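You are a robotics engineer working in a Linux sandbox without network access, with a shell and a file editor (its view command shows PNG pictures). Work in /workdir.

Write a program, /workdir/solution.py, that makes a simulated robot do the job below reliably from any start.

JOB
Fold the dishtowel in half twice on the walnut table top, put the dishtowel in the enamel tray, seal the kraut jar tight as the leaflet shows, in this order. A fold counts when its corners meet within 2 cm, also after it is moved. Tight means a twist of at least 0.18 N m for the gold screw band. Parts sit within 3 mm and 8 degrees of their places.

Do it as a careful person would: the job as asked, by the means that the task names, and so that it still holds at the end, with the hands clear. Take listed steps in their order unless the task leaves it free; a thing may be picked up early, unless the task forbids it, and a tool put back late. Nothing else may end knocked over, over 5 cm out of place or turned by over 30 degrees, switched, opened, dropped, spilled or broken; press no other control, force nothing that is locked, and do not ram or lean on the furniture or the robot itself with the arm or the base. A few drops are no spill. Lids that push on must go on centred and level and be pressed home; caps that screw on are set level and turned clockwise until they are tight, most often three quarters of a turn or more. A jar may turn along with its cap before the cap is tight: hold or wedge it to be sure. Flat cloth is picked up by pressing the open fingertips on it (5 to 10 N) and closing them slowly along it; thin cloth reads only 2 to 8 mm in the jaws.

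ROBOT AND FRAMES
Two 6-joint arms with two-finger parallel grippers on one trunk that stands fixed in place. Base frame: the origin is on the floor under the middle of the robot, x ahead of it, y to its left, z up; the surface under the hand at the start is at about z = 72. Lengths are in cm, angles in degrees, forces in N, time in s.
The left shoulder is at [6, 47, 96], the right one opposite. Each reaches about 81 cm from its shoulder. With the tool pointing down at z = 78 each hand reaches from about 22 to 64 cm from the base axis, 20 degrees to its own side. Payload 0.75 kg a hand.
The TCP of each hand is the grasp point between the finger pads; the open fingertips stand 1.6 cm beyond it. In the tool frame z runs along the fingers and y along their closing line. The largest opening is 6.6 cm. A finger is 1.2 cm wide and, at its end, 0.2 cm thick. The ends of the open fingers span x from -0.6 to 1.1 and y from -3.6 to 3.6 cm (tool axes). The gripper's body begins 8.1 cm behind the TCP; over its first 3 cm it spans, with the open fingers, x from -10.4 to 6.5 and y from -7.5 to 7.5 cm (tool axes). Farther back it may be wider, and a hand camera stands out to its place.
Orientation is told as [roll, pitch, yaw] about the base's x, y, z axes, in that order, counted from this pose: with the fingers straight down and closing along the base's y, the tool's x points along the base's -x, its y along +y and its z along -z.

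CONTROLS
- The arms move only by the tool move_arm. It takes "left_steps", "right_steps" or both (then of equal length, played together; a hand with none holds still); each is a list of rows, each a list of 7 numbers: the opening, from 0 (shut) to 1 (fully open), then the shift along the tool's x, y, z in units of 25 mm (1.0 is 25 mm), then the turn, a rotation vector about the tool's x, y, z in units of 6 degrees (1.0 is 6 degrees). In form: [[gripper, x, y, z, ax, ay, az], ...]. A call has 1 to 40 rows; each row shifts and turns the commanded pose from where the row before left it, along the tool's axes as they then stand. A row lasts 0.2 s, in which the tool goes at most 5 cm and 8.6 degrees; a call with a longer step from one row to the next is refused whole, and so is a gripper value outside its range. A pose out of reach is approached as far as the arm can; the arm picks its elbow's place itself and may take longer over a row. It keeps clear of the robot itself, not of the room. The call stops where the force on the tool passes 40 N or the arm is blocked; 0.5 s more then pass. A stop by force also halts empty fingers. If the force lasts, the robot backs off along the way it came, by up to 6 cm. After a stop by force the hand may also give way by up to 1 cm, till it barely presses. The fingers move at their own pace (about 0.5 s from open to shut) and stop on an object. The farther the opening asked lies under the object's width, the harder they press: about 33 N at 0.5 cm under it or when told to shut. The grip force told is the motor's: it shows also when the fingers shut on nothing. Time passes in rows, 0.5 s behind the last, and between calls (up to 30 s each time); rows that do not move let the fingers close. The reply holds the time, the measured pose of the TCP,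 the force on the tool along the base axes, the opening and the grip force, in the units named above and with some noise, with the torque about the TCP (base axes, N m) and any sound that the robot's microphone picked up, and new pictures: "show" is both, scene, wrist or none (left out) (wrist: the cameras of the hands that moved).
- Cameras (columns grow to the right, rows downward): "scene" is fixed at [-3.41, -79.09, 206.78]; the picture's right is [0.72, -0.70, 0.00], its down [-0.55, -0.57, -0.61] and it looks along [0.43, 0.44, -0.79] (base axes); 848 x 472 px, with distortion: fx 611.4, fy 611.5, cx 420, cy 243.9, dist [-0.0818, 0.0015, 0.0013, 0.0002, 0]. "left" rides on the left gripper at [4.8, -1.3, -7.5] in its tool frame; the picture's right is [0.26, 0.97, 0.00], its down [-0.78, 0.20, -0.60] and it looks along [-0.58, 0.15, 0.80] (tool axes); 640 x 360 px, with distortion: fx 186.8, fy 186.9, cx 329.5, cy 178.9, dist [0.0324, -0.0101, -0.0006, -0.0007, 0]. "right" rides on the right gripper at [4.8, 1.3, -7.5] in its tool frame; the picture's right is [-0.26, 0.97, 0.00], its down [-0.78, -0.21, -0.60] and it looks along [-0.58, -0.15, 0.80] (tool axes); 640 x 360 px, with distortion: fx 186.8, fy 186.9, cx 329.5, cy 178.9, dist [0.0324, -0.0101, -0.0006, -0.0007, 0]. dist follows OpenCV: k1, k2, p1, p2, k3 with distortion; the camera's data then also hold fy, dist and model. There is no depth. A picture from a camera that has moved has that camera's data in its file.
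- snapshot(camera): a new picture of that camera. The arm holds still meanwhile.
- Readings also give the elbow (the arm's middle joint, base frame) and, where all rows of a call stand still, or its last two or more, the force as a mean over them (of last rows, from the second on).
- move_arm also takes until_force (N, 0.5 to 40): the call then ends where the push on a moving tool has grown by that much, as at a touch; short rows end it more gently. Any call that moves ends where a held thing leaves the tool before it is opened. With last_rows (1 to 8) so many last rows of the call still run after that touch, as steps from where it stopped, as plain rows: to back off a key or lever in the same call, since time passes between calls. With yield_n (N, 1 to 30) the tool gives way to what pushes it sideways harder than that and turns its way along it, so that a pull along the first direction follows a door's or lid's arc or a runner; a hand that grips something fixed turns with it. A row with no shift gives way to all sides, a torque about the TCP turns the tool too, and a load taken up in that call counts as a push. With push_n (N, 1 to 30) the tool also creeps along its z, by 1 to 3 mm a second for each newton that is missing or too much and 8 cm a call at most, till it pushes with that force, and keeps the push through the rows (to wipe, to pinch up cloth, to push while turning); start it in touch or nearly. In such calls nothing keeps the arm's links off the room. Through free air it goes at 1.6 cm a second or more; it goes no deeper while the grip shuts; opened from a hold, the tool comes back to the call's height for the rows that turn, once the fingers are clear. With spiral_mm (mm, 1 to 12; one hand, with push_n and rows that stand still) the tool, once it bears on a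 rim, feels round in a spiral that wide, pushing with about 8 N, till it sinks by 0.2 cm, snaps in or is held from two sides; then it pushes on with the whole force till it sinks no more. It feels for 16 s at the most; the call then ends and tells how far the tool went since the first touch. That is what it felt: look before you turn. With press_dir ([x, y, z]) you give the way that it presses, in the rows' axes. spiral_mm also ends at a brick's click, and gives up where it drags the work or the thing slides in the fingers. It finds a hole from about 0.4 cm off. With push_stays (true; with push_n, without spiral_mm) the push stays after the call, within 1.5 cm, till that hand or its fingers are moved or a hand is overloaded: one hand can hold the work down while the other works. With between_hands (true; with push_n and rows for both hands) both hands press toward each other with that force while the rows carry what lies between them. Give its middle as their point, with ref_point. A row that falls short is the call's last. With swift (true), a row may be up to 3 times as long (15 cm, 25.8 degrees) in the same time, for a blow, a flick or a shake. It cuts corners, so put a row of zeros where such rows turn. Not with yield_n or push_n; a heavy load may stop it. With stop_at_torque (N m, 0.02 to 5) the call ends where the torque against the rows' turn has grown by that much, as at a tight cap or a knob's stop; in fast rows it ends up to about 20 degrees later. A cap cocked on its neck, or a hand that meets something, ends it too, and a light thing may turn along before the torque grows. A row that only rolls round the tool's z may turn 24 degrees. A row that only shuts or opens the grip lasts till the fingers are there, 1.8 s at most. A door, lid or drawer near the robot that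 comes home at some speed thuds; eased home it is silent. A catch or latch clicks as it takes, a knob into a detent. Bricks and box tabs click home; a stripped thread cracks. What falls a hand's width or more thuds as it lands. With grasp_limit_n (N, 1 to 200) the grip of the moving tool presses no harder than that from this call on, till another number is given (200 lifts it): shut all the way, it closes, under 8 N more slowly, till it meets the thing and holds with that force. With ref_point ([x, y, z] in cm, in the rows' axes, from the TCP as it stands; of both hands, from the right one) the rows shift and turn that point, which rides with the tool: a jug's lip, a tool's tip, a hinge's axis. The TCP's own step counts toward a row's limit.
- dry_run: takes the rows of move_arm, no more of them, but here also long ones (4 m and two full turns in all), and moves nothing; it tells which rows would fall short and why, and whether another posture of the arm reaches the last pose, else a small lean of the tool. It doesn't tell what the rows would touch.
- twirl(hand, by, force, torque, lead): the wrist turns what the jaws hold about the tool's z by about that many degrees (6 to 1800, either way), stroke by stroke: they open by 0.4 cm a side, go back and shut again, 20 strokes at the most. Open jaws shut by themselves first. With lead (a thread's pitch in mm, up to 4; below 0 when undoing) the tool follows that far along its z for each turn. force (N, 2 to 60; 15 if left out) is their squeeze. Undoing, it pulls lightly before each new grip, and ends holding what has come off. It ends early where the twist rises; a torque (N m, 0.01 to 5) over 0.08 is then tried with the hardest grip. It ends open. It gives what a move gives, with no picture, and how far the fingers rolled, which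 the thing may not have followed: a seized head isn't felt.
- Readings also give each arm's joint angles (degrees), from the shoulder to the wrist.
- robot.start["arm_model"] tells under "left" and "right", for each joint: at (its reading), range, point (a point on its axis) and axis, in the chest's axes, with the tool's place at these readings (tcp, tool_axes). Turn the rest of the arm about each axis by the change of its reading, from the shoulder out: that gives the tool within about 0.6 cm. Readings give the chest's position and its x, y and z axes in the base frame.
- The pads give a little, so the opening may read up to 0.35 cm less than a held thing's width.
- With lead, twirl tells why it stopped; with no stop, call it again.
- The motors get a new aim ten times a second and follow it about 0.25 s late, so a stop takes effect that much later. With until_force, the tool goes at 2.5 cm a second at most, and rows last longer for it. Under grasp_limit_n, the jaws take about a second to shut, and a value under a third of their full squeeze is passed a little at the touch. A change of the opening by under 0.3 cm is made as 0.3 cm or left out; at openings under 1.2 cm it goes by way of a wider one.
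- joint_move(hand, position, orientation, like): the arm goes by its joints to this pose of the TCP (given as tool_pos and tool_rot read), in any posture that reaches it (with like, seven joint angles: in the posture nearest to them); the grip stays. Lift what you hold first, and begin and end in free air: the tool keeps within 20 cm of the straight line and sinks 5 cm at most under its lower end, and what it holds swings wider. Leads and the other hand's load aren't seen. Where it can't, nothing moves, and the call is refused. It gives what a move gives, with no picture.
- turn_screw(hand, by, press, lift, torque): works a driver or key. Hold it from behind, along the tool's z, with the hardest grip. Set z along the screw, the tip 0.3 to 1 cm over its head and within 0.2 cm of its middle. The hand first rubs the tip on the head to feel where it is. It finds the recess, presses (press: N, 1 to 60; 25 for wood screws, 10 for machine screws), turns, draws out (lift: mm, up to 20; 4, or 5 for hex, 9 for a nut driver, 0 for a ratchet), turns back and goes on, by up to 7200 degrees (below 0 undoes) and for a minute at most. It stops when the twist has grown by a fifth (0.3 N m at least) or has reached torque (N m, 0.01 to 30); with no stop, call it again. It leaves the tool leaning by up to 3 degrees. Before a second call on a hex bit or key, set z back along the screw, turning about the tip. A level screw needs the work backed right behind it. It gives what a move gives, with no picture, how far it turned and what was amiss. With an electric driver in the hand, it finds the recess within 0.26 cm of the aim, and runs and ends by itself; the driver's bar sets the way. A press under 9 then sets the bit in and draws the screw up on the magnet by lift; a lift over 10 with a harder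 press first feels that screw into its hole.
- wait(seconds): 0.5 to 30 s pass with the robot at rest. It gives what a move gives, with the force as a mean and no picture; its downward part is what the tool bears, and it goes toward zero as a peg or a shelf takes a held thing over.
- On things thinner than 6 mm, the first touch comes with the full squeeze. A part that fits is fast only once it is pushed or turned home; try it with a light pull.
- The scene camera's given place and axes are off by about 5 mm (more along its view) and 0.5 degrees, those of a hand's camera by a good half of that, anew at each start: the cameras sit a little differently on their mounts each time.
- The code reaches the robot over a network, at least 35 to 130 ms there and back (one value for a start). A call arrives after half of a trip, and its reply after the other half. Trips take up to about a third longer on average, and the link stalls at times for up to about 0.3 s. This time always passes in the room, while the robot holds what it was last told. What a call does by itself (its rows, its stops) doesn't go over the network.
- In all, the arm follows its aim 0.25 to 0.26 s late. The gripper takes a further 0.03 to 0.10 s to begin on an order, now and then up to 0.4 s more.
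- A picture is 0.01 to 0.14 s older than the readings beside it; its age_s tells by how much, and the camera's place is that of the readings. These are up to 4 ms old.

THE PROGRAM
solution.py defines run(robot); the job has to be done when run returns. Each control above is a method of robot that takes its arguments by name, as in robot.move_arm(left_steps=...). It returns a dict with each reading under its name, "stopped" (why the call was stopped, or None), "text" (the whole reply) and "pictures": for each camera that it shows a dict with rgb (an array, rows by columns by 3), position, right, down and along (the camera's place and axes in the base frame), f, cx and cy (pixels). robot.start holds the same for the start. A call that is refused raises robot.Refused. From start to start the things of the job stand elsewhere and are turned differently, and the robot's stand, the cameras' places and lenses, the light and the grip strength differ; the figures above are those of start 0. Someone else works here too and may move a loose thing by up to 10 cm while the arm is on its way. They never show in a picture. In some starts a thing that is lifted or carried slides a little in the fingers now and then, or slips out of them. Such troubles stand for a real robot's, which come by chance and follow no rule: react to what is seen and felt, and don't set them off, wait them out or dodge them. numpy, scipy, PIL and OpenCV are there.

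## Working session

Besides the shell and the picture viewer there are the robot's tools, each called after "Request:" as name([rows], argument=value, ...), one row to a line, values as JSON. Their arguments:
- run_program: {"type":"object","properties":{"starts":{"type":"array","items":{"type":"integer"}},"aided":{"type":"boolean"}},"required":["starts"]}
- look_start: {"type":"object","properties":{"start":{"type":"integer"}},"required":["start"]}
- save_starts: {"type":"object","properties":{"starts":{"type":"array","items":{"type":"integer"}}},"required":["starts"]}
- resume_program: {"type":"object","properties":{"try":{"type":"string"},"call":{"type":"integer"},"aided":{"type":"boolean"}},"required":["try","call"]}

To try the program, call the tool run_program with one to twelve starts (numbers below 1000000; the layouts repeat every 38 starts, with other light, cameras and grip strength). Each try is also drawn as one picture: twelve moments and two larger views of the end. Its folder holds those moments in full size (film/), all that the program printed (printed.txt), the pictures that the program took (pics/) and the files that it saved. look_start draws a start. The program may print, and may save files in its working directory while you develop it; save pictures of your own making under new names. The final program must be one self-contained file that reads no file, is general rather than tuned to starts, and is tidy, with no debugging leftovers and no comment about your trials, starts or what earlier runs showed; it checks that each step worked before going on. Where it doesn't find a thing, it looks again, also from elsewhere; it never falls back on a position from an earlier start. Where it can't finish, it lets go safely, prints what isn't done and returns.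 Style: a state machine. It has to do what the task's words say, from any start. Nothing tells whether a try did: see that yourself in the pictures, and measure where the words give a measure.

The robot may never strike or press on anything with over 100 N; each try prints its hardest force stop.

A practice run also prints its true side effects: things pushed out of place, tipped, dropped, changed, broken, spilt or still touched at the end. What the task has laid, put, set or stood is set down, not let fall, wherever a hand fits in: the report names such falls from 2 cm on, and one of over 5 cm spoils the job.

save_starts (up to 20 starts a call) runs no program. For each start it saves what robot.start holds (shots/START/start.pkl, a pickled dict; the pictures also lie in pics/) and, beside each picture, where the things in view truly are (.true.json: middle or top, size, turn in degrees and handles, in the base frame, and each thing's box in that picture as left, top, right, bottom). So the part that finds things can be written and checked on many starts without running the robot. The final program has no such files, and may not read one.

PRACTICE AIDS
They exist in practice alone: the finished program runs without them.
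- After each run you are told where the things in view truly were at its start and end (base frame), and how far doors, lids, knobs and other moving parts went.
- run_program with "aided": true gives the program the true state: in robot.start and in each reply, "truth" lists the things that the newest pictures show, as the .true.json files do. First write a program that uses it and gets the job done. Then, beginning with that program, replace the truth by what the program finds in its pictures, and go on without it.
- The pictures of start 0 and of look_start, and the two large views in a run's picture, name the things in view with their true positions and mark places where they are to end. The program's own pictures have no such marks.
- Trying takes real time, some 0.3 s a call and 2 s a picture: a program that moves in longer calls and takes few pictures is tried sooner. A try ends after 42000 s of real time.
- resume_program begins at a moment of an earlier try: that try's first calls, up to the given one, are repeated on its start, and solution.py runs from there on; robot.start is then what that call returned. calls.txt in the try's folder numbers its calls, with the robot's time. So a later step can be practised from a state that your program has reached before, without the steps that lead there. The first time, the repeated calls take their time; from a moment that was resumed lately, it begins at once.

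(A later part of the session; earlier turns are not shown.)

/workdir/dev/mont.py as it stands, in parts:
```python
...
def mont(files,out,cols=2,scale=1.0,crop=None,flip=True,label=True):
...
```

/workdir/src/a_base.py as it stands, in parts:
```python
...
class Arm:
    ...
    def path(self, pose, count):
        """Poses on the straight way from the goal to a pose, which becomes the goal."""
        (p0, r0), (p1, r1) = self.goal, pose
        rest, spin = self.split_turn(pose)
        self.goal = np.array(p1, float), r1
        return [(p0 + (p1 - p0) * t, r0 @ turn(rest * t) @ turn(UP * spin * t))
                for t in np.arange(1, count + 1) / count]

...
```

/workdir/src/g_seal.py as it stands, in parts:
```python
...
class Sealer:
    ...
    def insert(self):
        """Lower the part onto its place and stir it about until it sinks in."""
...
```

```bash
cd /workdir && cat src/a_base.py src/c_rig.py dev/harness.py; ls runs/025_start3 runs/025_start3/pics | head -120
```

```text
"""Fold a dishtowel twice, lay it in the tray, and seal the kraut jar with its airlock lid.

Lengths are in cm and angles in degrees. A pose is a pair (position, axes as columns).
"""
import functools
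import itertools

import cv2
import numpy as np
from scipy import ndimage, optimize, sparse

X, Y, UP = np.eye(3)
TABLE = 72.0
FINGER = 1.6        # from the TCP to the fingertips
JAWS = 6.6          # largest opening
JOINTS = [0, 1, 3, 4, 5, 6]
POINTING_DOWN = np.diag([-1.0, 1.0, -1.0])
FINGER_SECTIONS = np.array([        # corners of a finger's cross sections, from its inner face
    [[-half, 0, z], [half, 0, z], [half, thick, z], [-half, thick, z]]
    for z, half, thick in ((1.6, 0.62, 0.25), (0, 0.9, 0.8), (-2.8, 1.5, 2.2), (-3.8, 2.2, 4.0), (-8, 2.4, 4.3))])


class Trouble(Exception):
    """A step did not work."""


# ---------------------------------------------------------------- geometry

def norm(v):
    return np.linalg.norm(v, axis=-1)


def unit(v):
    v = np.asarray(v, float)
    return v / np.maximum(norm(v), 1e-12)[..., None]


def turn(vector):
    """Rotation matrix of a rotation vector."""
    return cv2.Rodrigues(np.radians(np.asarray(vector, float)))[0]


def turn_of(matrix):
    """Rotation vector of a rotation matrix."""
    half = (matrix - matrix.T)[[2, 0, 1], [1, 2, 0]] / 2
    cosine = (np.trace(matrix) - 1) / 2
    if cosine < -0.99:
        return np.degrees(cv2.Rodrigues(np.ascontiguousarray(matrix))[0].ravel())
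    return unit(half) * np.degrees(np.arctan2(norm(half), cosine))


def angle(a, b):
    return np.degrees(np.arccos(np.clip(np.sum(unit(a) * unit(b), -1), -1, 1)))


def swing(a, b):
    """The smallest rotation that takes direction a to direction b."""
    return turn(unit(np.cross(a, b) + 1e-9 * Y) * angle(a, b))


def bearing(v):
    return np.degrees(np.arctan2(v[1], v[0]))


def toward(heading):
    return turn(UP * heading) @ X


def wrap(degrees, period=360):
    return (degrees + period / 2) % period - period / 2


def at_height(point, z):
    return np.array([point[0], point[1], z], float)


def tool_axes(heading, tilt=0.0, roll=0.0):
    """Fingers down with the camera behind them, then tipped forward along the heading."""
    return turn(UP * heading) @ turn(-Y * tilt) @ turn(X * roll) @ POINTING_DOWN


def grid(low, high, step, z):
    """Points over a rectangle of the plane at height z, x along the rows and y along the columns."""
    xs, ys = (np.arange(low[k], high[k], step) for k in (0, 1))
    return np.stack(np.meshgrid(xs, ys, [z], indexing="ij"), -1)[:, :, 0]


def box_distance(beyond):
    """Signed distance from a box, given how far points lie beyond its faces."""
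    return norm(np.maximum(beyond, 0)) + np.minimum(beyond.max(-1), 0)


def raised(pose, height):
    return pose[0] + UP * height, pose[1]


def cross_matrix(v):
    return np.cross(np.eye(3), v[..., None, :])


# ---------------------------------------------------------------- arms

class Arm:
    """Kinematics of one arm, with its calibration and an estimate of its joints' friction.

    A joint moves only once its command leads it by more than its friction holds. The lead
    needed is the middle of that dead band plus or minus its half width; both are tracked.
    """

    STIFFNESS = np.array([300.0, 300, 300, 60, 60, 60])     # N cm per degree
    HALF_BAND = np.array([0.16, 0.0, 0.45, 0.18, 0.25, 0.16])
    FINE_GAIN = np.array([4.0, 22, 6, 2, 2.5, 1.5])         # lead per degree still to go

    def __init__(self, name, reading):
        self.name = name
        model = reading["arm_model"][name]
        chest = np.round(reading["chest position"], 1)
        self.home = np.array(model["at"])[JOINTS]
        self.limits = np.array(model["range"])[JOINTS]
        self.pivots = np.array(model["point"])[JOINTS] + chest
        self.hinges = unit(np.array(model["axis"])[JOINTS])
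        self.tool = np.array(model["tcp"]) + chest, turn(turn_of(np.array(model["tool_axes"]).T))
        self.shoulder = self.pivots[1]
        self.hand = np.sign(self.hinges[0, 2])          # the arms are mirror images
        self.wrist_length = norm(self.tool[0] - self.pivots[4])
        self.span = norm(self.pivots[2] - self.shoulder) + norm(self.pivots[4] - self.pivots[2])
        self.offsets, self.sag, self.white = np.zeros(6), np.zeros(6), np.ones(3)
        self.band = np.zeros((6, 2))
        self.band_doubt = np.tile(np.diag([0.5, 0.04]) ** 2, (6, 1, 1))
        self.read(reading)
        self.opening = self.width
        self.forget_command()
        camera = reading["pictures"][name]
        position, axes = self.command
        self.mount = (axes.T @ (camera["position"] - position), axes.T @ camera_axes(camera))

    def forward(self, q):
        """Tool pose and Jacobian (per degree) for joint angles q."""
        axes, shift, hinges, pivots = np.eye(3), np.zeros(3), [], []
        for hinge, pivot, change in zip(self.hinges, self.pivots, q - self.home):
            hinges.append(axes @ hinge)
            pivots.append(axes @ pivot + shift)
            step = turn(hinge * change)
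            shift = shift + axes @ (pivot - step @ pivot)
            axes = axes @ step
        position, hinges = axes @ self.tool[0] + shift, np.array(hinges)
        levers = np.radians(np.cross(hinges, position - np.array(pivots)))
        return position, axes @ self.tool[1], np.vstack([levers.T, hinges.T])

    def inverse(self, position, axes, q):
        for _ in range(60):
            p, r, jacobian = self.forward(q)
            error = np.r_[position - p, turn_of(axes @ r.T)]
            if np.abs(error).max() < 1e-3:
                break
            step = np.linalg.solve(jacobian.T @ jacobian + 1e-5 * np.eye(6), jacobian.T @ error)
            q = q + step * min(1, 15 / np.abs(step).max())
        return q

    def levers(self, q):
        """Lever of the hand's weight about each joint."""
        _, axes, jacobian = self.forward(q)
        return -np.degrees(jacobian[2]) + np.cross(jacobian[3:].T, 11 * axes[:, 2])[:, 2]

    def true_pose(self, q):
        return self.forward(q + self.offsets + self.sag * self.levers(q))[:2]

    def joints_for(self, position, axes, near=None):
        """Joint readings at which the tool truly has this pose."""
        if near is None:
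            near = np.array([0.0, 15, 90, 0, 70, 0])
            near[0] = self.hand * bearing(position - self.wrist_length * axes[:, 2] - self.shoulder)
            upright = swing(axes[:, 2], -UP) @ axes
            near[5] = wrap(near[0] - self.hand * bearing(-upright[:, 0]))
        q = self.inverse(position, axes, near + self.offsets) - self.offsets
        return q - self.sag * self.levers(q)

    def stretch(self, position, axes):
        """How much the arm lacks of being straight."""
        return self.span - norm(position - self.wrist_length * axes[:, 2] - self.shoulder)

    def reaches(self, position, axes, spare=2.5):
        if self.stretch(position, axes) < spare:
            return False
        q = self.joints_for(position, axes)
        return bool(np.all((q > self.limits[:, 0] + 4) & (q < self.limits[:, 1] - 4)) and abs(q[3]) < 110 and q[4] > 18
                    and norm(self.true_pose(q)[0] - position) < 0.1)

    @property
    def pose(self):
        return self.true_pose(self.q)

    def camera_pose(self, q):
        position, axes = self.true_pose(q)
        return position + axes @ self.mount[0], axes @ self.mount[1]

    def read(self, reading):
        """Take the joint angles, refined by the tool's pose, whose position has finer digits."""
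        roll, pitch, yaw = reading[self.name + "_tool_rot"]
        q = np.array(reading[self.name + "_joint angles"])[JOINTS]
        position, axes, jacobian = self.forward(q)
        error = np.r_[reading[self.name + "_tool_pos"] - position, turn_of(tool_axes(yaw, -pitch, roll) @ axes.T)]
        weighted = jacobian.T * [25, 25, 25, 1, 1, 1]
        self.q = q + np.linalg.solve(weighted @ jacobian + np.eye(6), weighted @ error)
        self.width = reading[self.name + "_gripper_width"]
        self.force = np.array(reading.get(self.name + "_mean force", reading[self.name + "_wrist_force"]))
        self.torque = np.array(reading[self.name + "_wrist_torque"])

    def forget_command(self):
        """The robot has made the measured pose its commanded one."""
        self.aim = self.q.copy()
        self.command = self.forward(self.aim)[:2]
        self.goal, self.push = self.pose, np.zeros(3)
        self.band[:, 0] = 0
        self.band_doubt[:, 0, :] = self.band_doubt[:, :, 0] = 0
        self.band_doubt[:, 0, 0] = 0.3 ** 2

    def dead_band(self, q):
        load = max(self.levers(q)[1], 10)
        middle = self.band[:, 0] + [0, 0.4 - 0.026 * load, 0.05, 0, -0.05, 0]
        half = self.band[:, 1] + self.HALF_BAND + [0, 0.026 * load, 0, 0, 0, 0]
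        return middle, np.maximum(half, 0.03)

    def learn_friction(self, before):
        """Kalman update of the dead bands after a move through free air."""
        middle, half = self.dead_band(self.q)
        travel = min(norm(self.q - before), 40)
        self.band_doubt += np.diag([0.04 + 0.008 * travel, 0.001 * travel]) ** 2
        for j in np.flatnonzero(np.abs(self.stroke) > 0.25):
            row = np.array([1, np.sign(self.stroke[j])])
            surprise = self.farthest[j] - self.q[j] - row[1] * half[j] - middle[j]
            gain = self.band_doubt[j] @ row / (row @ self.band_doubt[j] @ row + 0.08 ** 2)
            self.band[j] += gain * surprise
            self.band_doubt[j] -= np.outer(gain, row @ self.band_doubt[j])
        self.band[:, 0] += 0.5 * (np.abs(self.stroke) <= 0.25) * np.clip(self.wanted - self.q, -0.15, 0.15)

    def error(self):
        """How far the fingers are from their goal."""
        (p0, r0), (p1, r1) = self.pose, self.goal
        return norm(p1 - p0) + 2 * np.radians(norm(turn_of(r0.T @ r1)))

    def split_turn(self, pose):
        """The turn from the goal to a pose, as a swing and a spin that the wrist's range allows."""
        whole, spin = self.goal[1].T @ pose[1], 0.0
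        if norm(turn_of(whole)) > (45 if abs(self.q[5]) < 125 else 8):
            spin = self.hand * (self.joints_for(*pose)[5] - self.joints_for(*self.goal)[5])
        return turn_of(whole @ turn(-UP * spin)), spin

    def turn_to(self, pose):
        rest, spin = self.split_turn(pose)
        return norm(rest + UP * spin)

    def path(self, pose, count):
        """Poses on the straight way from the goal to a pose, which becomes the goal."""
        (p0, r0), (p1, r1) = self.goal, pose
        rest, spin = self.split_turn(pose)
        self.goal = np.array(p1, float), r1
        return [(p0 + (p1 - p0) * t, r0 @ turn(rest * t) @ turn(UP * spin * t))
                for t in np.arange(1, count + 1) / count]

    def row_toward(self, aim, opening):
        """The longest allowed row toward these joint angles."""
        self.aim = aim
        position, axes, _ = self.forward(aim)
        shift = self.command[1].T @ (position - self.command[0])
        spin = turn_of(self.command[1].T @ axes)
        share = 1 / max(1, norm(shift) / 4.9, norm(spin) / 8.5)
        self.arrived = share == 1
        self.command = self.command[0] + self.command[1] @ shift * share, self.command[1] @ turn(spin * share)
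        return [float(np.clip(opening / JAWS, 0, 1)), *(shift * share / 2.5).tolist(), *(spin * share / 6).tolist()]

    def rows(self, poses, openings, pushes):
        """Rows that lead each joint by its friction, and by what makes the tool push as asked."""
        rows, q = [], self.q
        self.wanted, self.stroke = self.q, np.zeros(6)
        for pose, opening, push in zip(poses, openings, pushes):
            q = self.joints_for(*pose, q)
            step = q - self.wanted
            self.stroke = np.where(step * self.stroke < -1e-4, 0, self.stroke) + step
            self.wanted = q
            middle, half = self.dead_band(q)
            lead = middle + half * np.tanh(self.FINE_GAIN * self.stroke / half)
            lead += np.degrees(self.forward(q)[2][:3].T @ push) / self.STIFFNESS
            rows.append(self.row_toward(q + lead, opening))
        while not self.arrived:
            rows.append(self.row_toward(self.aim, self.opening))
        self.farthest = self.aim
        return rows

    def stirring_rows(self, point, shift, radius, phase):
        """Rows that shift a point of the tool and swing it out and back in a level spiral.

        The motion comes mostly from the wrist, so that the big joints keep pressing down.
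        """
        position, _, jacobian = self.forward(self.q)
        ease = np.array([0.3, 0, 0.1, 1, 1, 0])
        motion = jacobian[:3] + np.radians(np.cross(jacobian[3:].T, point - position)).T
        joints = ease[:, None] * np.linalg.pinv(motion * ease)
        centre = self.aim + joints @ shift
        offsets = [radius * np.sin(np.pi * step / 18) ** 0.6 * toward(phase + 55 * step) for step in range(1, 18)]
        return [self.row_toward(centre + joints @ offset, self.opening) for offset in offsets + [np.zeros(3)]]

    def rolling_rows(self, degrees, pace):
        """Rows that turn the last joint alone, clockwise as seen from behind the hand."""
        count, spin = int(np.ceil(abs(degrees) / pace)), turn(UP * degrees)
        self.command, self.goal = (self.command[0], self.command[1] @ spin), (self.goal[0], self.goal[1] @ spin)
        self.aim = self.inverse(*self.command, self.aim + np.eye(6)[5] * self.hand * degrees)
        return [[float(self.opening / JAWS), 0, 0, 0, 0, 0, float(degrees / count / 6)]] * count

    def resting_row(self):
        """A row that takes the lead off the joints, which would else creep on."""
        return self.row_toward(self.wanted + self.dead_band(self.wanted)[0], self.opening)


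# ---------------------------------------------------------------- moving

class Rig:
    """The robot, moved in true poses."""

    def __init__(self, robot):
        self.robot = robot
        self.left, self.right = self.arms = [Arm(name, robot.start) for name in ("left", "right")]
        self.stopped = None

    def call(self, control, **arguments):
        reply = getattr(self.robot, control)(**arguments)
        if "left_tool_pos" in reply:
            for arm in self.arms:
                arm.read(reply)
        return reply

    def look(self, arm):
        return View(self.call("snapshot", camera=arm.name)["pictures"][arm.name], arm)

    def move(self, plans, speed=14.0, free=True, still=0, may_stop=False, **options):
        """Lead each arm in plans through its list of poses, all in step. Returns the reply.

        A pose may carry two more items: the opening to arrive with, and the force to push with.
        With free set the hands are taken to touch nothing, so that their lag tells of friction.
        """
        tracks = {arm: ([], [], []) for arm in plans}
        for stage in zip(*plans.values()):
            stage = [(way[:2], arm.opening if len(way) < 3 or way[2] is None else way[2], way[3] if len(way) > 3 else 0 * UP)
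                     for arm, way in zip(plans, stage)]
            count = int(np.ceil(max(max(norm(pose[0] - arm.goal[0]) / (0.2 * speed), norm(push - arm.push) / 4,
                                        arm.turn_to(pose) / min(6.5, 0.5 * speed + 1), 1)
                                    for arm, (pose, _, push) in zip(plans, stage))))
            for arm, (pose, opening, push) in zip(plans, stage):
                poses, openings, pushes = tracks[arm]
                poses.extend(arm.path(pose, count))
                openings.extend(np.linspace(arm.opening, opening, count + 1)[1:])
                pushes.extend(np.linspace(arm.push, push, count + 1)[1:])
                arm.opening, arm.push = opening, push
        before = {arm: arm.q for arm in plans}
        rows = {arm: arm.rows(*track) for arm, track in tracks.items()}
        total = max(map(len, rows.values())) + still
        for arm, listed in rows.items():
            listed.extend([[listed[-1][0]] + [0] * 6] * (total - len(listed)))
            if free and still:
                listed.append(arm.resting_row())
        total += bool(free and still)
        show = options.pop("show", None)
        for part in np.array_split(np.arange(total), -(-total // 40)):
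            if show and part[-1] == total - 1:
                options["show"] = show
            reply = self.play({arm: [listed[i] for i in part] for arm, listed in rows.items()}, **options)
            if self.stopped:
                break
        if free and not self.stopped:
            for arm in plans:
                arm.learn_friction(before[arm])
        if self.stopped and not may_stop:
            raise Trouble("a move was cut short: " + self.stopped)
        return reply

    def move_and_look(self, plans, **options):
        pictures = self.move(plans, still=1, show="wrist", **options)["pictures"]
        return [View(pictures[arm.name], arm) for arm in plans]

    def play(self, rows, **options):
        """Play ready-made rows for some arms."""
        reply = self.call("move_arm", **{arm.name + "_steps": listed for arm, listed in rows.items()}, **options)
        self.stopped = reply["stopped"] or next((key for key in reply if "out of reach" in key), None)
        if self.stopped:
            for arm in rows:
                arm.forget_command()
        return reply

    def grip(self, arms, *openings, **options):
        """Take the fingers through these openings while the hands stay as they are."""
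        for arm in arms:
            arm.opening = openings[-1]
        return self.play({arm: [[float(opening / JAWS)] + [0] * 6 for opening in openings] for arm in arms}, **options)

    def roll(self, arm, degrees, pace=20, **options):
        return self.play({arm: arm.rolling_rows(degrees, pace)}, **options)

    def settle(self, arms, within=0.05, tries=6):
        """Correct the hands until they are at their goals. Returns the largest error left."""
        for attempt in range(tries + 1):
            errors = [arm.error() for arm in arms]
            off = [arm for arm, error in zip(arms, errors) if error > within]
            if not off or attempt == tries:
                return max(errors)
            self.move({arm: [arm.goal] for arm in off}, still=1)


CALIBRATION_POSES = [       # of the left hand: x, y, z, heading, tilt, roll
    (33, 16, 98, -25, 15, 0), (38, 15, 91, -40, 15, 10), (46, 16, 89, -50, 5, -10), (48, 20, 90, -10, 5, -14),
    (42, 22, 95, 0, 25, 0), (32, 24, 91, 15, 10, 14), (29, 34, 97, 5, 28, 0), (32, 42, 90, -15, 5, -14),
    (38, 48, 96, -30, 25, 8), (48, 46, 90, -65, 8, 14), (52, 38, 92, -40, 15, -8), (46, 36, 102, -5, 25, 0),
    (44, 32, 90, 35, 5, 0), (38, 28, 100, -20, 5, 0),
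]


def survey(rig):
    """Take both hand cameras round the table and return their views."""
    views = []
    for x, y, z, heading, tilt, roll in CALIBRATION_POSES:
        views += rig.move_and_look({arm: [(np.array([x, side * y, z]), tool_axes(side * heading, tilt, side * roll), JAWS)]
                                    for arm, side in ((rig.left, 1), (rig.right, -1))})
    return views


# ================================================================ DEV HARNESS
import os, pickle, time, traceback
np.set_printoptions(precision=2, suppress=True, linewidth=200)
START = int(os.getcwd().split("start")[-1].split("_")[0]) if "start" in os.getcwd() else -1
LOGF = open('log.txt', 'w') if START >= 0 else None
NAMES=dict(weight='stoneware pickle weight',gasket='orange jar gasket',lid='white airlock lid',band='gold screw band',bung='black rubber bung',chamber='clear airlock chamber',bell='green airlock bell',cap='red airlock cap',jar='kraut jar',board='airlock parts board',tray='enamel tray',towel='dishtowel',leaflet='kraut jar leaflet',table='walnut table top')
class Tap:
    def __init__(s, r): s.r = r; s.start = r.start; s.Refused = r.Refused; s.log = [('start', {}, r.start, None)]; s.last = r.start; s.T = {}; s.rig = None; s.up(r.start); s.kept = []
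    def up(s, r):
        for t in r.get('truth') or []: s.T[t['name']] = t
    def __getattr__(s, n):
        def f(**k):
            r = getattr(s.r, n)(**k); s.up(r)
            s.log.append((n, k, r, [(a.aim.copy(), a.goal, a.band.copy()) for a in s.rig.arms] if s.rig else None))
            if 'time_s' in r: s.last = r
            if r.get('stopped'): log('   STOP', r['stopped'][:150])
            for key in r:
                if 'out of reach' in key: log('   SHORT', key[:10], str(r[key])[:200])
                if any(w in key for w in ('sound', 'heard', 'click', 'microphone')): log('   SOUND', key, r[key])
            return r
        return f
TAP = None
def log(*a):
    if LOGF: print(f"[{len(TAP.log)-1} t{TAP.last['time_s']:.0f}]" if TAP else '', *a, file=LOGF, flush=True)
def describe(b):
    t = TAP.T.get(NAMES.get(b.name))
    return f"{b.name} {b.middle.round(1)} lean {b.lean:.0f} m{b.merit:.2f}" + (f" err {b.middle - t['centre']} T{t['tilt']}" if t else '')
def true_offset(n):
    t, j = TAP.T.get(NAMES[n]), TAP.T.get('kraut jar')
    return t and j and f"{np.subtract(t['centre'], j['centre'])[:2]} z{t['foot_top_z'][0] - 72:.1f} T{t['tilt']}"
def keep(sealer, views, base):
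    h = sealer.handler
    TAP.kept.append((len(TAP.log) - 1, sealer.part, base.name, [(v.arm.name, v.eye.copy()) for v in views], {n: (b.foot, b.axis) for n, b in h.scene.bodies.items()}, h.load and (h.held().foot, h.held().axis)))
def cached_calibration(rig, force=False):
    f = f'/workdir/dev/cal/{START}.v2'
    if os.path.exists(f) and not force:
        cal, features, tray = pickle.load(open(f, 'rb')); views = []
        for a, c in zip(rig.arms, cal): a.offsets, a.sag, a.mount, a.white = c
    else:
        views = survey(rig); features = calibrate(rig.arms, views)
        for a in rig.arms: balance_white(a, views)
        s = Scene(); s.add_tray(views); tray = s.boxes['tray']; tray = tray.middle, tray.half * 2, tray.axes
        pickle.dump(([(a.offsets, a.sag, a.mount, a.white) for a in rig.arms], features, tray), open(f, 'wb'))
    pickle.dump([(a.offsets, a.sag, a.mount) for a in rig.arms], open('cal.pkl', 'wb'))
    for a in rig.arms: a.goal = a.pose
    scene = Scene(); scene.boxes |= find_leaflet(features); scene.boxes['tray'] = Box(*tray)
    return scene, views
def run(robot):
    global TAP
    TAP = Tap(robot)
    try: experiment(TAP)
    except Exception: log(traceback.format_exc()); print(traceback.format_exc()[-300:])
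    finally: pickle.dump(TAP.log, open('log.pkl', 'wb')); pickle.dump(TAP.kept, open('kept.pkl', 'wb'))
def new_rig(tap):
    tap.rig = Rig(tap); return tap.rig
runs/025_start3:
cal.pkl
calls.txt
film
film.png
kept.pkl
log.pkl
log.txt
pics
printed.txt
solution.py

runs/025_start3/pics:
000_left.json
000_left.png
000_right.json
000_right.png
000_scene.json
000_scene.png
001_scene.json
001_scene.png
016_left.json
016_left.png
016_right.json
016_right.png
016_scene.json
016_scene.png
017_scene.json
017_scene.png
019_left.json
019_left.png
019_right.json
019_right.png
019_scene.json
019_scene.png
029_left.json
029_left.png
029_scene.json
029_scene.png
033_left.json
033_left.png
033_right.json
033_right.png
033_scene.json
033_scene.png
036_left.json
036_left.png
036_right.json
036_right.png
036_scene.json
036_scene.png
037_scene.json
037_scene.png
040_left.json
040_left.png
040_right.json
040_right.png
040_scene.json
040_scene.png
042_right.json
042_right.png
044_right.json
044_right.png
045_right.json
045_right.png
046_right.json
046_right.png
050_right.json
050_right.png
053_right.json
053_right.png
053_scene.json
053_scene.png
054_right.json
054_right.png
054_scene.json
054_scene.png
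055_right.json
055_right.png
055_scene.json
055_scene.png
057_right.json
057_right.png
057_scene.json
057_scene.png
058_right.json
058_right.png
059_right.json
059_right.png
060_right.json
060_right.png
061_right.json
061_right.png
```

```bash
cd /workdir && cat runs/025_start3/log.txt | cut -c1-260; cat dev/mont.py
```

```text
[1 t0] ('A', 'H1', 3, 0, 3, 'scoop') 24.5
[1 t0] jobs [('left', array([45.56, 15.32,  0.  ]), np.float64(0.0)), ('right', array([ 45.59, -14.87,   0.  ]), np.float64(0.0))]
[7 t15] missed ['right']
[13 t32] high l[53.3, 13.4, 88.1] w0.19 r[53.3, -17.2, 88.4] w0.21 | [[53.9, 18.0, 73.5], [54.8, -21.4, 76.2], [55.3, -21.5, 72.4], [54.2, 17.2, 74.3]] 88.8
[14 t36] laid l[34.0, 13.6, 74.4] w0.19 r[33.9, -17.2, 74.6] w0.21 | [[47.0, 18.1, 72.1], [44.3, -21.9, 72.1], [49.0, -21.4, 72.1], [46.6, 18.0, 72.3]] 74.9
[16 t40] end1 l[33.8, 13.8, 82.2] w6.58 r[34.0, -17.4, 82.8] w6.56 | [[46.9, 18.0, 72.1], [44.3, -21.9, 72.1], [48.9, -21.5, 72.1], [46.5, 18.0, 72.3]] 73.8
[16 t40] [ 0.4  4.6 40.  39.6 39.6 40. ]
[16 t40] spans [np.float64(40.0), np.float64(39.6)] 39.4 [ 0.4  4.6 40.  39.6] [[32.7, 17.5, 73.5], [32.6, -21.9, 73.8], [48.9, -21.5, 72.1], [46.9, 18.0, 72.1]]
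[23 t61] pinched l[33.9, -1.8, 75.4] w0.26 r[33.8, -22.3, 93.1] w6.56 | [[43.2, 17.0, 72.1], [40.9, -21.3, 72.1], [45.2, -21.5, 72.1], [42.8, 16.9, 72.3]] 76.3
[23 t61] spans [np.float64(38.4), np.float64(38.5)] 32.2 [ 0.5  4.3 38.4 38.5] [[29.0, 13.6, 73.0], [29.1, -18.6, 73.6], [45.2, -21.5, 72.1], [43.2, 17.0, 72.1]]
[24 t63] pulled l[30.7, -1.9, 77.5] w0.26 r[33.8, -22.3, 93.1] w6.56 | [[42.5, 14.7, 72.1], [41.0, -19.9, 72.1], [45.3, -19.2, 72.1], [42.1, 14.7, 72.3]] 78.7
[24 t63] spans [np.float64(34.6), np.float64(34.1)] 32.6 [ 0.4  4.4 34.6 34.1] [[27.9, 13.4, 72.7], [28.9, -19.2, 73.5], [45.3, -19.2, 72.1], [42.5, 14.7, 72.1]]
[24 t63] far lean 3.0
[28 t71] clamped l[30.6, -1.8, 77.4] w0.26 r[42.4, -1.8, 74.6] w0.29 | [[42.4, 14.6, 72.1], [41.9, -18.3, 72.1], [46.4, -16.5, 72.1], [42.1, 14.6, 72.3]] 78.6
[28 t71] spans [np.float64(32.9), np.float64(31.4)] 32.1 [ 0.4  4.8 32.9 31.4] [[27.8, 13.4, 72.7], [30.4, -18.6, 74.0], [46.4, -16.5, 72.1], [42.4, 14.6, 72.1]]
[30 t79] high l[54.3, 1.6, 94.1] w0.26 r[54.1, -10.5, 92.9] w0.26 | [[54.6, -5.8, 72.1], [54.3, -9.9, 75.7], [56.6, -11.7, 76.6], [55.1, -9.4, 74.4]] 95.2
[31 t84] laid l[33.4, 1.6, 76.0] w0.26 r[33.1, -10.4, 75.1] w0.26 | [[52.1, -6.4, 72.1], [47.4, -9.8, 72.1], [46.0, -12.7, 72.1], [50.2, -10.2, 72.1]] 77.3
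[33 t92] end2 l[33.1, 1.7, 84.0] w6.58 r[33.0, -10.4, 82.8] w6.59 | [[52.1, -6.3, 72.1], [47.5, -9.7, 72.1], [46.3, -12.7, 72.1], [50.3, -10.2, 72.1]] 74.1
[33 t92] folded REL c0(+5.2,-4.9) c3(+3.4,-1.0) c1(+0.6,-1.5) c2(-0.6,+1.5) max 8.6 z [0.1, 0.1, 0.1, 0.1] top 74.1
[33 t92] [[29.4, 2.2, 72.1], [29.9, -14.0, 73.7], [50.3, -10.2, 72.1], [48.5, 5.8, 72.3]]
[42 t120] taken l[33.5, 21.9, 93.2] w6.58 r[30.4, -5.8, 73.9] w0.62 | [[51.8, -6.3, 72.1], [47.5, -9.6, 72.1], [46.6, -12.6, 72.1], [49.7, -10.2, 72.1]] 74.7
[42 t120] taken REL c0(+4.8,-4.8) c3(+2.7,-0.9) c1(+0.5,-1.5) c2(-0.4,+1.5) max 8.2 z [0.1, 0.1, 0.1, 0.1] top 74.7
[43 t125] up l[33.5, 21.9, 93.3] w6.58 r[39.7, -5.8, 95.4] w0.35 | [[41.1, -8.2, 73.2], [40.3, -10.3, 77.3], [36.0, -12.6, 78.1], [40.3, -9.9, 75.9]] 96.5
[44 t130] over l[33.5, 22.0, 93.3] w6.58 r[62.3, -34.6, 95.0] w0.37 | [[64.9, -35.9, 73.2], [63.4, -38.2, 77.0], [58.9, -40.2, 77.3], [63.9, -37.4, 75.7]] 96.4
[47 t143] end3 l[33.5, 22.0, 93.4] w6.58 r[42.2, -32.4, 84.3] w6.58 | [[61.4, -36.1, 72.5], [56.8, -37.3, 72.5], [55.1, -41.8, 72.5], [60.0, -37.6, 72.5]] 76.6
[47 t143] tray REL c0(+5.1,-4.0) c3(+3.8,-2.4) c1(+0.6,-2.3) c2(-0.6,+2.3) max 8.5 z [0.5, 0.5, 0.5, 0.5] top 76.6
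[47 t143] in tray [[-11.4, -7.3], [5.4, -7.8], [8.6, 8.4], [-10.2, 6.9]]
import cv2,numpy as np,sys,glob
def mont(files,out,cols=2,scale=1.0,crop=None,flip=True,label=True):
    ims=[]
    for f in files:
        i=cv2.imread(f) if isinstance(f,str) else f
        if flip and not (isinstance(f,str) and 'scene' in f): i=i[::-1,::-1]
        if crop: i=i[crop[1]:crop[3],crop[0]:crop[2]]
        i=cv2.resize(np.ascontiguousarray(i),None,fx=scale,fy=scale,interpolation=cv2.INTER_CUBIC if scale>1 else cv2.INTER_AREA)
        if label and isinstance(f,str): cv2.putText(i,f.split('/')[-1][:-4],(3,14),0,.5,(0,255,255),1)
        ims.append(i)
    H=max(i.shape[0] for i in ims);W=max(i.shape[1] for i in ims)
    ims=[cv2.copyMakeBorder(i,0,H-i.shape[0],0,W-i.shape[1],0) for i in ims]
    while len(ims)%cols: ims.append(np.zeros_like(ims[0]))
    cv2.imwrite(out,np.vstack([np.hstack(ims[i:i+cols]) for i in range(0,len(ims),cols)]))
```

```bash
cd /workdir && for s in 4 5 14 18; do echo "== $s"; grep -E "end1|REL|drag|pinched|pulled|clamped|high|laid" runs/025_start$s/log.txt | cut -c1-230; done; ls runs/025_start18/pics | grep png | tr '\n' ' '
```

```text
== 4
[9 t24] high l[53.4, 13.4, 88.2] w0.23 r[53.3, -17.0, 88.3] w0.21 | [[53.3, 18.7, 73.9], [54.9, -20.8, 73.4], [55.8, -22.2, 73.9], [55.6, 17.0, 73.7]] 88.4
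[10 t28] laid l[34.3, 13.6, 74.5] w0.23 r[33.9, -17.0, 74.5] w0.21 | [[46.4, 18.9, 72.1], [46.9, -21.2, 72.1], [46.8, -22.5, 72.2], [47.2, 17.3, 72.3]] 74.5
[12 t32] end1 l[34.2, 14.0, 82.3] w6.57 r[34.1, -17.3, 82.5] w6.59 | [[46.4, 19.0, 72.1], [46.8, -21.2, 72.1], [46.7, -22.4, 72.2], [47.1, 17.4, 72.3]] 73.9
[19 t49] pinched l[33.9, -1.0, 75.6] w0.23 r[33.7, -22.3, 93.0] w6.59 | [[42.4, 19.0, 72.1], [43.1, -20.3, 72.1], [42.8, -21.1, 72.3], [42.4, 17.3, 72.3]] 76.2
[20 t50] pulled l[30.7, -1.0, 77.5] w0.23 r[33.7, -22.3, 93.0] w6.59 | [[41.4, 17.6, 72.1], [42.9, -18.1, 72.1], [42.8, -18.9, 72.2], [41.3, 16.0, 72.3]] 78.3
[24 t64] clamped l[30.7, -1.0, 77.4] w0.23 r[42.3, -1.1, 74.7] w0.34 | [[43.2, 15.5, 72.1], [43.2, -17.3, 72.1], [44.3, -16.0, 72.3], [43.1, 13.5, 72.3]] 78.2
[26 t72] high l[54.4, 1.5, 94.2] w0.23 r[54.0, -10.4, 93.0] w0.3 | [[58.0, -10.2, 74.2], [55.3, -9.8, 74.4], [56.0, -11.5, 76.6], [57.7, -10.8, 76.8]] 95.5
[27 t77] laid l[33.4, 1.6, 75.9] w0.23 r[32.8, -10.3, 75.0] w0.3 | [[50.2, -11.4, 72.1], [46.3, -9.9, 72.1], [46.1, -10.9, 72.1], [48.0, -11.7, 72.3]] 77.6
[29 t80] folded REL c0(+4.1,+1.0) c3(+1.9,+1.3) c1(+0.1,-0.5) c2(-0.1,+0.5) max 4.3 z [0.1, 0.3, 0.1, 0.1] top 76.6
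[38 t105] drag want(-3.9,-0.8) went(-3.9,-0.6) z0.67 F [-4.7 -4.5  1.5] [14.4 12.7 -0.1]
[38 t105] c0 REL c0(+3.9,+1.1) c3(+1.9,+1.5) c1(-0.1,-0.5) c2(+0.1,+0.5) max 4.3 z [0.1, 0.5, 0.1, 0.3] top 76.6
[43 t113] drag want(-3.6,-0.9) went(-3.8,-0.7) z0.65 F [3.4 2.3 1.1] [14.5 13.  -0.1]
[43 t113] c0 REL c0(+3.9,+1.4) c3(+2.2,+1.8) c1(-0.6,-0.8) c2(+0.6,+0.8) max 5.0 z [0.1, 1.0, 0.1, 0.3] top 76.5
[47 t120] drag want(-3.6,-1.3) went(-3.6,-1.0) z0.61 F [-6.1 -5.8  1.8] [14.3 13.1  0.3]
[47 t120] c0 REL c0(+3.9,+1.5) c3(+2.2,+1.8) c1(-0.6,-0.8) c2(+0.7,+0.8) max 5.1 z [0.1, 0.9, 0.1, 0.2] top 76.4
[53 t130] drag want(-3.6,-1.3) went(-3.7,-0.9) z0.80 F [3.4 3.3 2.3] [11.5 12.9  0.4]
[53 t130] c0 REL c0(+3.8,+1.8) c3(+2.1,+2.0) c1(-0.6,-0.8) c2(+0.5,+0.8) max 5.0 z [0.1, 0.9, 0.1, 0.2] top 76.2
[61 t152] taken REL c0(+4.0,+0.7) c3(-0.5,+1.6) c1(-0.1,-0.8) c2(+0.2,+0.8) max 4.6 z [0.1, 0.6, 0.1, 0.3] top 76.6
[66 t171] tray REL c0(+5.4,+0.8) c3(+1.9,+2.1) c1(+3.4,+1.4) c2(-3.4,-1.5) max 9.1 z [0.5, 1.6, 0.5, 0.5] top 76.8
== 5
[8 t22] high l[52.4, 13.3, 88.1] w0.22 r[52.3, -17.0, 88.0] w0.2 | [[53.3, 18.8, 73.3], [53.6, -21.1, 73.2], [55.2, -22.3, 73.4], [54.4, 17.0, 73.3]] 87.9
[9 t26] laid l[32.9, 13.5, 74.2] w0.22 r[33.2, -16.8, 75.1] w0.22 | [[46.3, 18.6, 72.1], [45.3, -21.4, 72.1], [45.3, -22.7, 72.2], [46.5, 17.1, 72.2]] 75.1
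[11 t34] end1 l[33.0, 13.6, 82.3] w6.56 r[32.8, -17.3, 82.3] w6.6 | [[46.2, 18.7, 72.1], [45.4, -21.4, 72.1], [45.4, -22.6, 72.2], [46.4, 17.3, 72.2]] 73.9
[17 t49] pinched l[33.1, -0.0, 75.5] w0.32 r[33.7, -22.3, 93.0] w6.6 | [[40.1, 18.7, 72.1], [41.5, -20.1, 72.1], [41.2, -20.9, 72.2], [40.3, 17.0, 72.3]] 75.2
[18 t51] pulled l[31.1, 0.1, 77.3] w0.32 r[33.7, -22.3, 93.0] w6.6 | [[40.0, 17.6, 72.1], [40.9, -18.7, 72.1], [40.6, -19.4, 72.2], [40.1, 15.9, 72.3]] 77.5
[26 t64] clamped l[30.9, -0.3, 77.7] w0.32 r[42.5, -0.7, 74.2] w0.78 | [[40.3, 16.4, 72.1], [42.3, -17.2, 72.1], [42.4, -17.6, 72.3], [41.7, 13.0, 72.1]] 77.9
[28 t72] high l[54.3, 1.6, 93.8] w0.28 r[53.9, -10.3, 93.3] w0.66 | [[53.8, -0.3, 72.1], [50.7, -0.1, 72.1], [54.9, -9.6, 73.4], [58.1, -10.1, 79.3]] 95.0
[29 t76] laid l[33.4, 1.9, 75.8] w0.28 r[33.0, -10.2, 75.1] w0.64 | [[53.3, 2.4, 72.2], [49.0, 1.5, 72.1], [51.1, -8.9, 72.1], [47.0, -9.8, 72.2]] 77.6
[31 t80] folded REL c0(+3.5,-6.0) c3(-3.0,+6.1) c1(-1.1,-5.2) c2(+1.1,+5.2) max 13.7 z [0.1, 0.1, 0.1, 0.1] top 77.4
[43 t127] taken REL c0(+3.4,-5.6) c3(-4.2,+6.0) c1(-0.8,-5.6) c2(+0.8,+5.5) max 13.8 z [0.2, 0.3, 0.1, 0.1] top 77.3
[48 t148] tray REL c0(-0.8,-3.2) c3(-6.1,+8.4) c1(+1.4,-1.6) c2(-1.4,+1.6) max 12.8 z [1.5, 0.5, 0.5, 0.5] top 76.0
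== 14
[9 t24] high l[55.4, 12.1, 88.6] w0.18 r[55.5, -18.2, 88.2] w0.22 | [[56.9, 17.6, 74.3], [56.7, -21.8, 73.6], [57.4, -23.3, 74.1], [59.4, 16.2, 75.3]] 88.9
[10 t28] laid l[36.1, 12.2, 74.6] w0.18 r[35.9, -18.4, 74.6] w0.22 | [[49.2, 17.4, 72.1], [48.6, -22.2, 72.1], [48.6, -22.3, 74.4], [49.2, 16.4, 72.3]] 74.9
[12 t31] end1 l[36.2, 12.4, 82.5] w6.59 r[35.8, -18.6, 82.2] w6.59 | [[49.2, 17.4, 72.1], [48.6, -22.2, 72.1], [48.6, -22.3, 74.5], [49.2, 16.4, 72.3]] 74.5
[20 t47] pulled l[30.2, -1.5, 78.5] w0.18 r[33.9, -22.3, 93.2] w6.59 | [[44.0, 16.7, 72.1], [45.0, -20.2, 72.1], [45.2, -20.8, 72.3], [44.0, 15.1, 72.3]] 78.2
[26 t57] clamped l[29.9, -1.4, 78.4] w0.18 r[42.2, -1.8, 74.3] w0.36 | [[41.0, 18.1, 72.1], [45.8, -16.9, 72.1], [46.1, -17.5, 72.3], [41.4, 16.3, 72.3]] 78.2
[28 t66] high l[55.9, 0.7, 96.4] w0.22 r[55.6, -12.4, 93.6] w0.36 | [[59.2, -1.2, 75.4], [57.6, -11.1, 75.0], [55.4, -10.2, 73.9], [61.0, -4.0, 77.6]] 97.4
[29 t70] laid l[33.6, 0.4, 77.9] w0.22 r[33.1, -12.2, 75.0] w0.36 | [[53.0, -6.0, 72.1], [49.6, -12.2, 72.1], [50.2, -10.4, 72.1], [50.8, -9.0, 72.3]] 79.1
[31 t73] folded REL c0(+3.1,-5.3) c3(+0.9,-2.3) c1(-0.3,+0.9) c2(+0.3,-0.9) max 7.1 z [0.1, 0.3, 0.1, 0.1] top 77.9
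[41 t107] taken REL c0(+3.0,-5.1) c3(+0.6,-2.3) c1(-0.3,+0.9) c2(+0.3,-0.9) max 6.8 z [0.1, 0.4, 0.1, 0.1] top 75.6
[46 t126] tray REL c0(+3.2,-5.2) c3(+0.8,-2.7) c1(-0.2,+0.4) c2(+0.2,-0.4) max 6.5 z [0.8, 1.0, 0.5, 0.5] top 74.8
[54 t143] drag want(-3.0,+5.4) went(-3.3,+5.5) z0.54 F [9.9 1.4 3.2] [20.2  1.7 -0.4]
[54 t143] c0 REL c0(+4.6,-3.5) c3(+1.4,-2.0) c1(-0.2,+0.2) c2(+0.2,-0.2) max 6.1 z [0.7, 1.0, 0.5, 0.5] top 74.7
[59 t152] drag want(-4.4,+3.7) went(-4.7,+3.8) z0.43 F [-12.8  -0.3   2.5] [17.6 -0.2 -0.6]
[59 t152] c0 REL c0(+3.6,-0.1) c3(-0.2,+0.1) c1(-0.1,+0.2) c2(+0.1,-0.2) max 4.5 z [0.7, 3.1, 1.0, 1.6] top 75.2
[64 t160] drag want(-3.3,+0.3) went(-3.7,+0.4) z0.55 F [-7.8  0.   2.7] [17.1 -0.7 -0.5]
[64 t160] c0 REL c0(+2.5,+0.2) c3(-0.5,+0.1) c1(-0.1,+0.2) c2(+0.1,-0.2) max 3.9 z [0.5, 3.1, 1.0, 1.7] top 76.6
== 18
[10 t24] high l[53.9, 17.7, 89.4] w0.2 r[54.0, -13.2, 89.4] w0.2 | [[54.5, 23.1, 74.7], [55.7, -16.4, 74.5], [55.9, -18.1, 75.0], [56.9, 21.3, 75.0]] 89.3
[11 t28] laid l[34.6, 17.8, 74.9] w0.2 r[34.5, -13.0, 74.9] w0.2 | [[47.1, 23.2, 72.1], [47.2, -16.6, 72.1], [47.3, -18.1, 72.2], [47.3, 22.0, 72.2]] 74.9
[13 t32] end1 l[34.4, 18.1, 82.9] w6.54 r[34.7, -13.0, 82.8] w6.56 | [[47.1, 23.2, 72.1], [47.1, -16.7, 72.1], [47.2, -18.1, 72.2], [47.3, 22.0, 72.2]] 73.9
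[20 t48] pinched l[34.3, 2.8, 76.2] w0.34 r[33.7, -22.3, 93.1] w6.56 | [[42.9, 22.8, 72.1], [44.5, -15.8, 72.1], [44.4, -17.1, 72.2], [42.7, 21.2, 72.3]] 76.3
[21 t50] pulled l[31.3, 2.9, 78.1] w0.34 r[33.7, -22.3, 93.0] w6.56 | [[43.1, 20.7, 72.1], [44.4, -13.3, 72.1], [44.5, -14.6, 72.2], [42.7, 19.2, 72.3]] 78.5
[26 t65] clamped l[31.1, 2.9, 77.8] w0.34 r[42.6, 2.7, 75.1] w0.41 | [[43.1, 20.4, 72.1], [45.3, -11.1, 72.1], [45.9, -11.7, 72.3], [42.7, 18.8, 72.3]] 78.1
[28 t73] high l[54.8, 5.6, 93.3] w0.34 r[54.2, -6.4, 92.4] w0.37 | [[57.1, -4.7, 72.1], [58.8, -9.3, 77.2], [55.5, -10.2, 76.5], [56.2, -3.9, 74.2]] 93.7
[29 t78] laid l[33.3, 5.5, 75.7] w0.34 r[33.2, -6.4, 75.1] w0.42 | [[52.7, -4.0, 72.1], [47.0, -9.2, 72.3], [47.2, -9.9, 72.1], [50.9, -3.3, 72.3]] 76.7
[31 t86] folded REL c0(+5.5,-5.6) c3(+3.8,-6.3) c1(-0.1,-0.3) c2(+0.1,+0.3) max 8.0 z [0.1, 0.3, 0.3, 0.1] top 75.2
[42 t123] taken REL c0(+5.0,-5.5) c3(+3.1,-6.1) c1(-0.1,-0.3) c2(+0.1,+0.3) max 7.6 z [0.1, 0.6, 0.3, 0.1] top 75.3
[47 t147] tray REL c0(-2.3,-3.9) c3(+2.6,-3.9) c1(+0.5,-0.9) c2(-0.5,+0.9) max 5.8 z [0.5, 1.5, 0.5, 0.5] top 75.6
[55 t165] drag want(-2.8,+3.7) went(-3.0,+3.7) z0.31 F [11.3  0.9  0.9] [18.2  2.1 -4.1]
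[55 t165] c3 REL c0(-0.9,-4.1) c3(+3.8,-2.6) c1(+0.8,-0.7) c2(-0.8,+0.7) max 5.6 z [0.5, 0.5, 0.5, 0.5] top 75.3
[61 t176] drag want(-4.0,+2.4) went(-4.2,+2.4) z0.29 F [16.1  0.6  1.6] [18.7  1.8 -5.8]
[61 t176] c3 REL c0(+0.3,-3.1) c3(+4.3,-0.1) c1(+0.9,-0.0) c2(-0.9,+0.0) max 5.2 z [0.5, 0.5, 2.4, 0.5] top 76.4
[65 t184] drag want(-4.5,-0.1) went(-4.6,-0.1) z0.51 F [-12.   -0.4   2.7] [16.7 -0.2 -4. ]
[65 t184] c3 REL c0(+1.8,-3.1) c3(+4.3,+0.1) c1(+0.9,+0.0) c2(-0.9,-0.0) max 5.4 z [0.5, 0.5, 0.8, 1.8] top 77.7
000_left.png 000_right.png 000_scene.png 001_scene.png 013_left.png 013_right.png 013_scene.png 014_scene.png 016_left.png 016_right.png 016_scene.png 026_left.png 026_scene.png 031_left.png 031_right.png 031_scene.png 035_left.png 035_right.png 035_scene.png 036_scene.png 039_left.png 039_right.png 039_scene.png 043_right.png 044_right.png 046_right.png 047_right.png 053_right.png 056_right.png 056_scene.png 057_right.png 057_scene.png 058_right.png 058_scene.png 060_right.png 060_scene.png 061_right.png 062_right.png 069_right.png 077_right.png 081_right.png 083_right.png 084_right.png 
```

```bash
cd /workdir && ls runs/025_start4/pics | grep png | tr '\n' ' '; cat > dev/m1.py <<'E'
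import sys,glob; sys.path.insert(0,'/workdir/dev')
from mont import *
d=sys.argv[1]; out=sys.argv[2]; cols=int(sys.argv[3]); sc=float(sys.argv[4])
fs=[f'/workdir/runs/{d}/pics/{n}.png' for n in sys.argv[5:]]
mont(fs,f'/workdir/v/{out}.png',cols,sc)
E
python - <<'E'
import sys; sys.path.insert(0,'/workdir/dev')
from mont import *
import glob
fs=sorted(glob.glob('/workdir/runs/025_start4/pics/*_right.png'))+sorted(glob.glob('/workdir/runs/025_start4/pics/*_left.png'))
fs=sorted(fs)[2:]
print(len(fs))
mont(fs[:18],'/workdir/v/a.png',3,1.0)
E
```

```text
000_left.png 000_right.png 000_scene.png 001_scene.png 011_left.png 011_right.png 011_scene.png 012_scene.png 014_left.png 014_right.png 014_scene.png 024_left.png 024_scene.png 028_left.png 028_right.png 028_scene.png 032_left.png 032_right.png 032_scene.png 033_scene.png 035_left.png 035_right.png 035_scene.png 037_right.png 039_right.png 047_right.png 053_right.png 058_right.png 065_right.png 067_right.png 068_right.png 077_right.png 077_scene.png 078_right.png 078_scene.png 079_right.png 079_scene.png 081_right.png 081_scene.png 082_right.png 083_right.png 084_right.png 085_right.png 27
```

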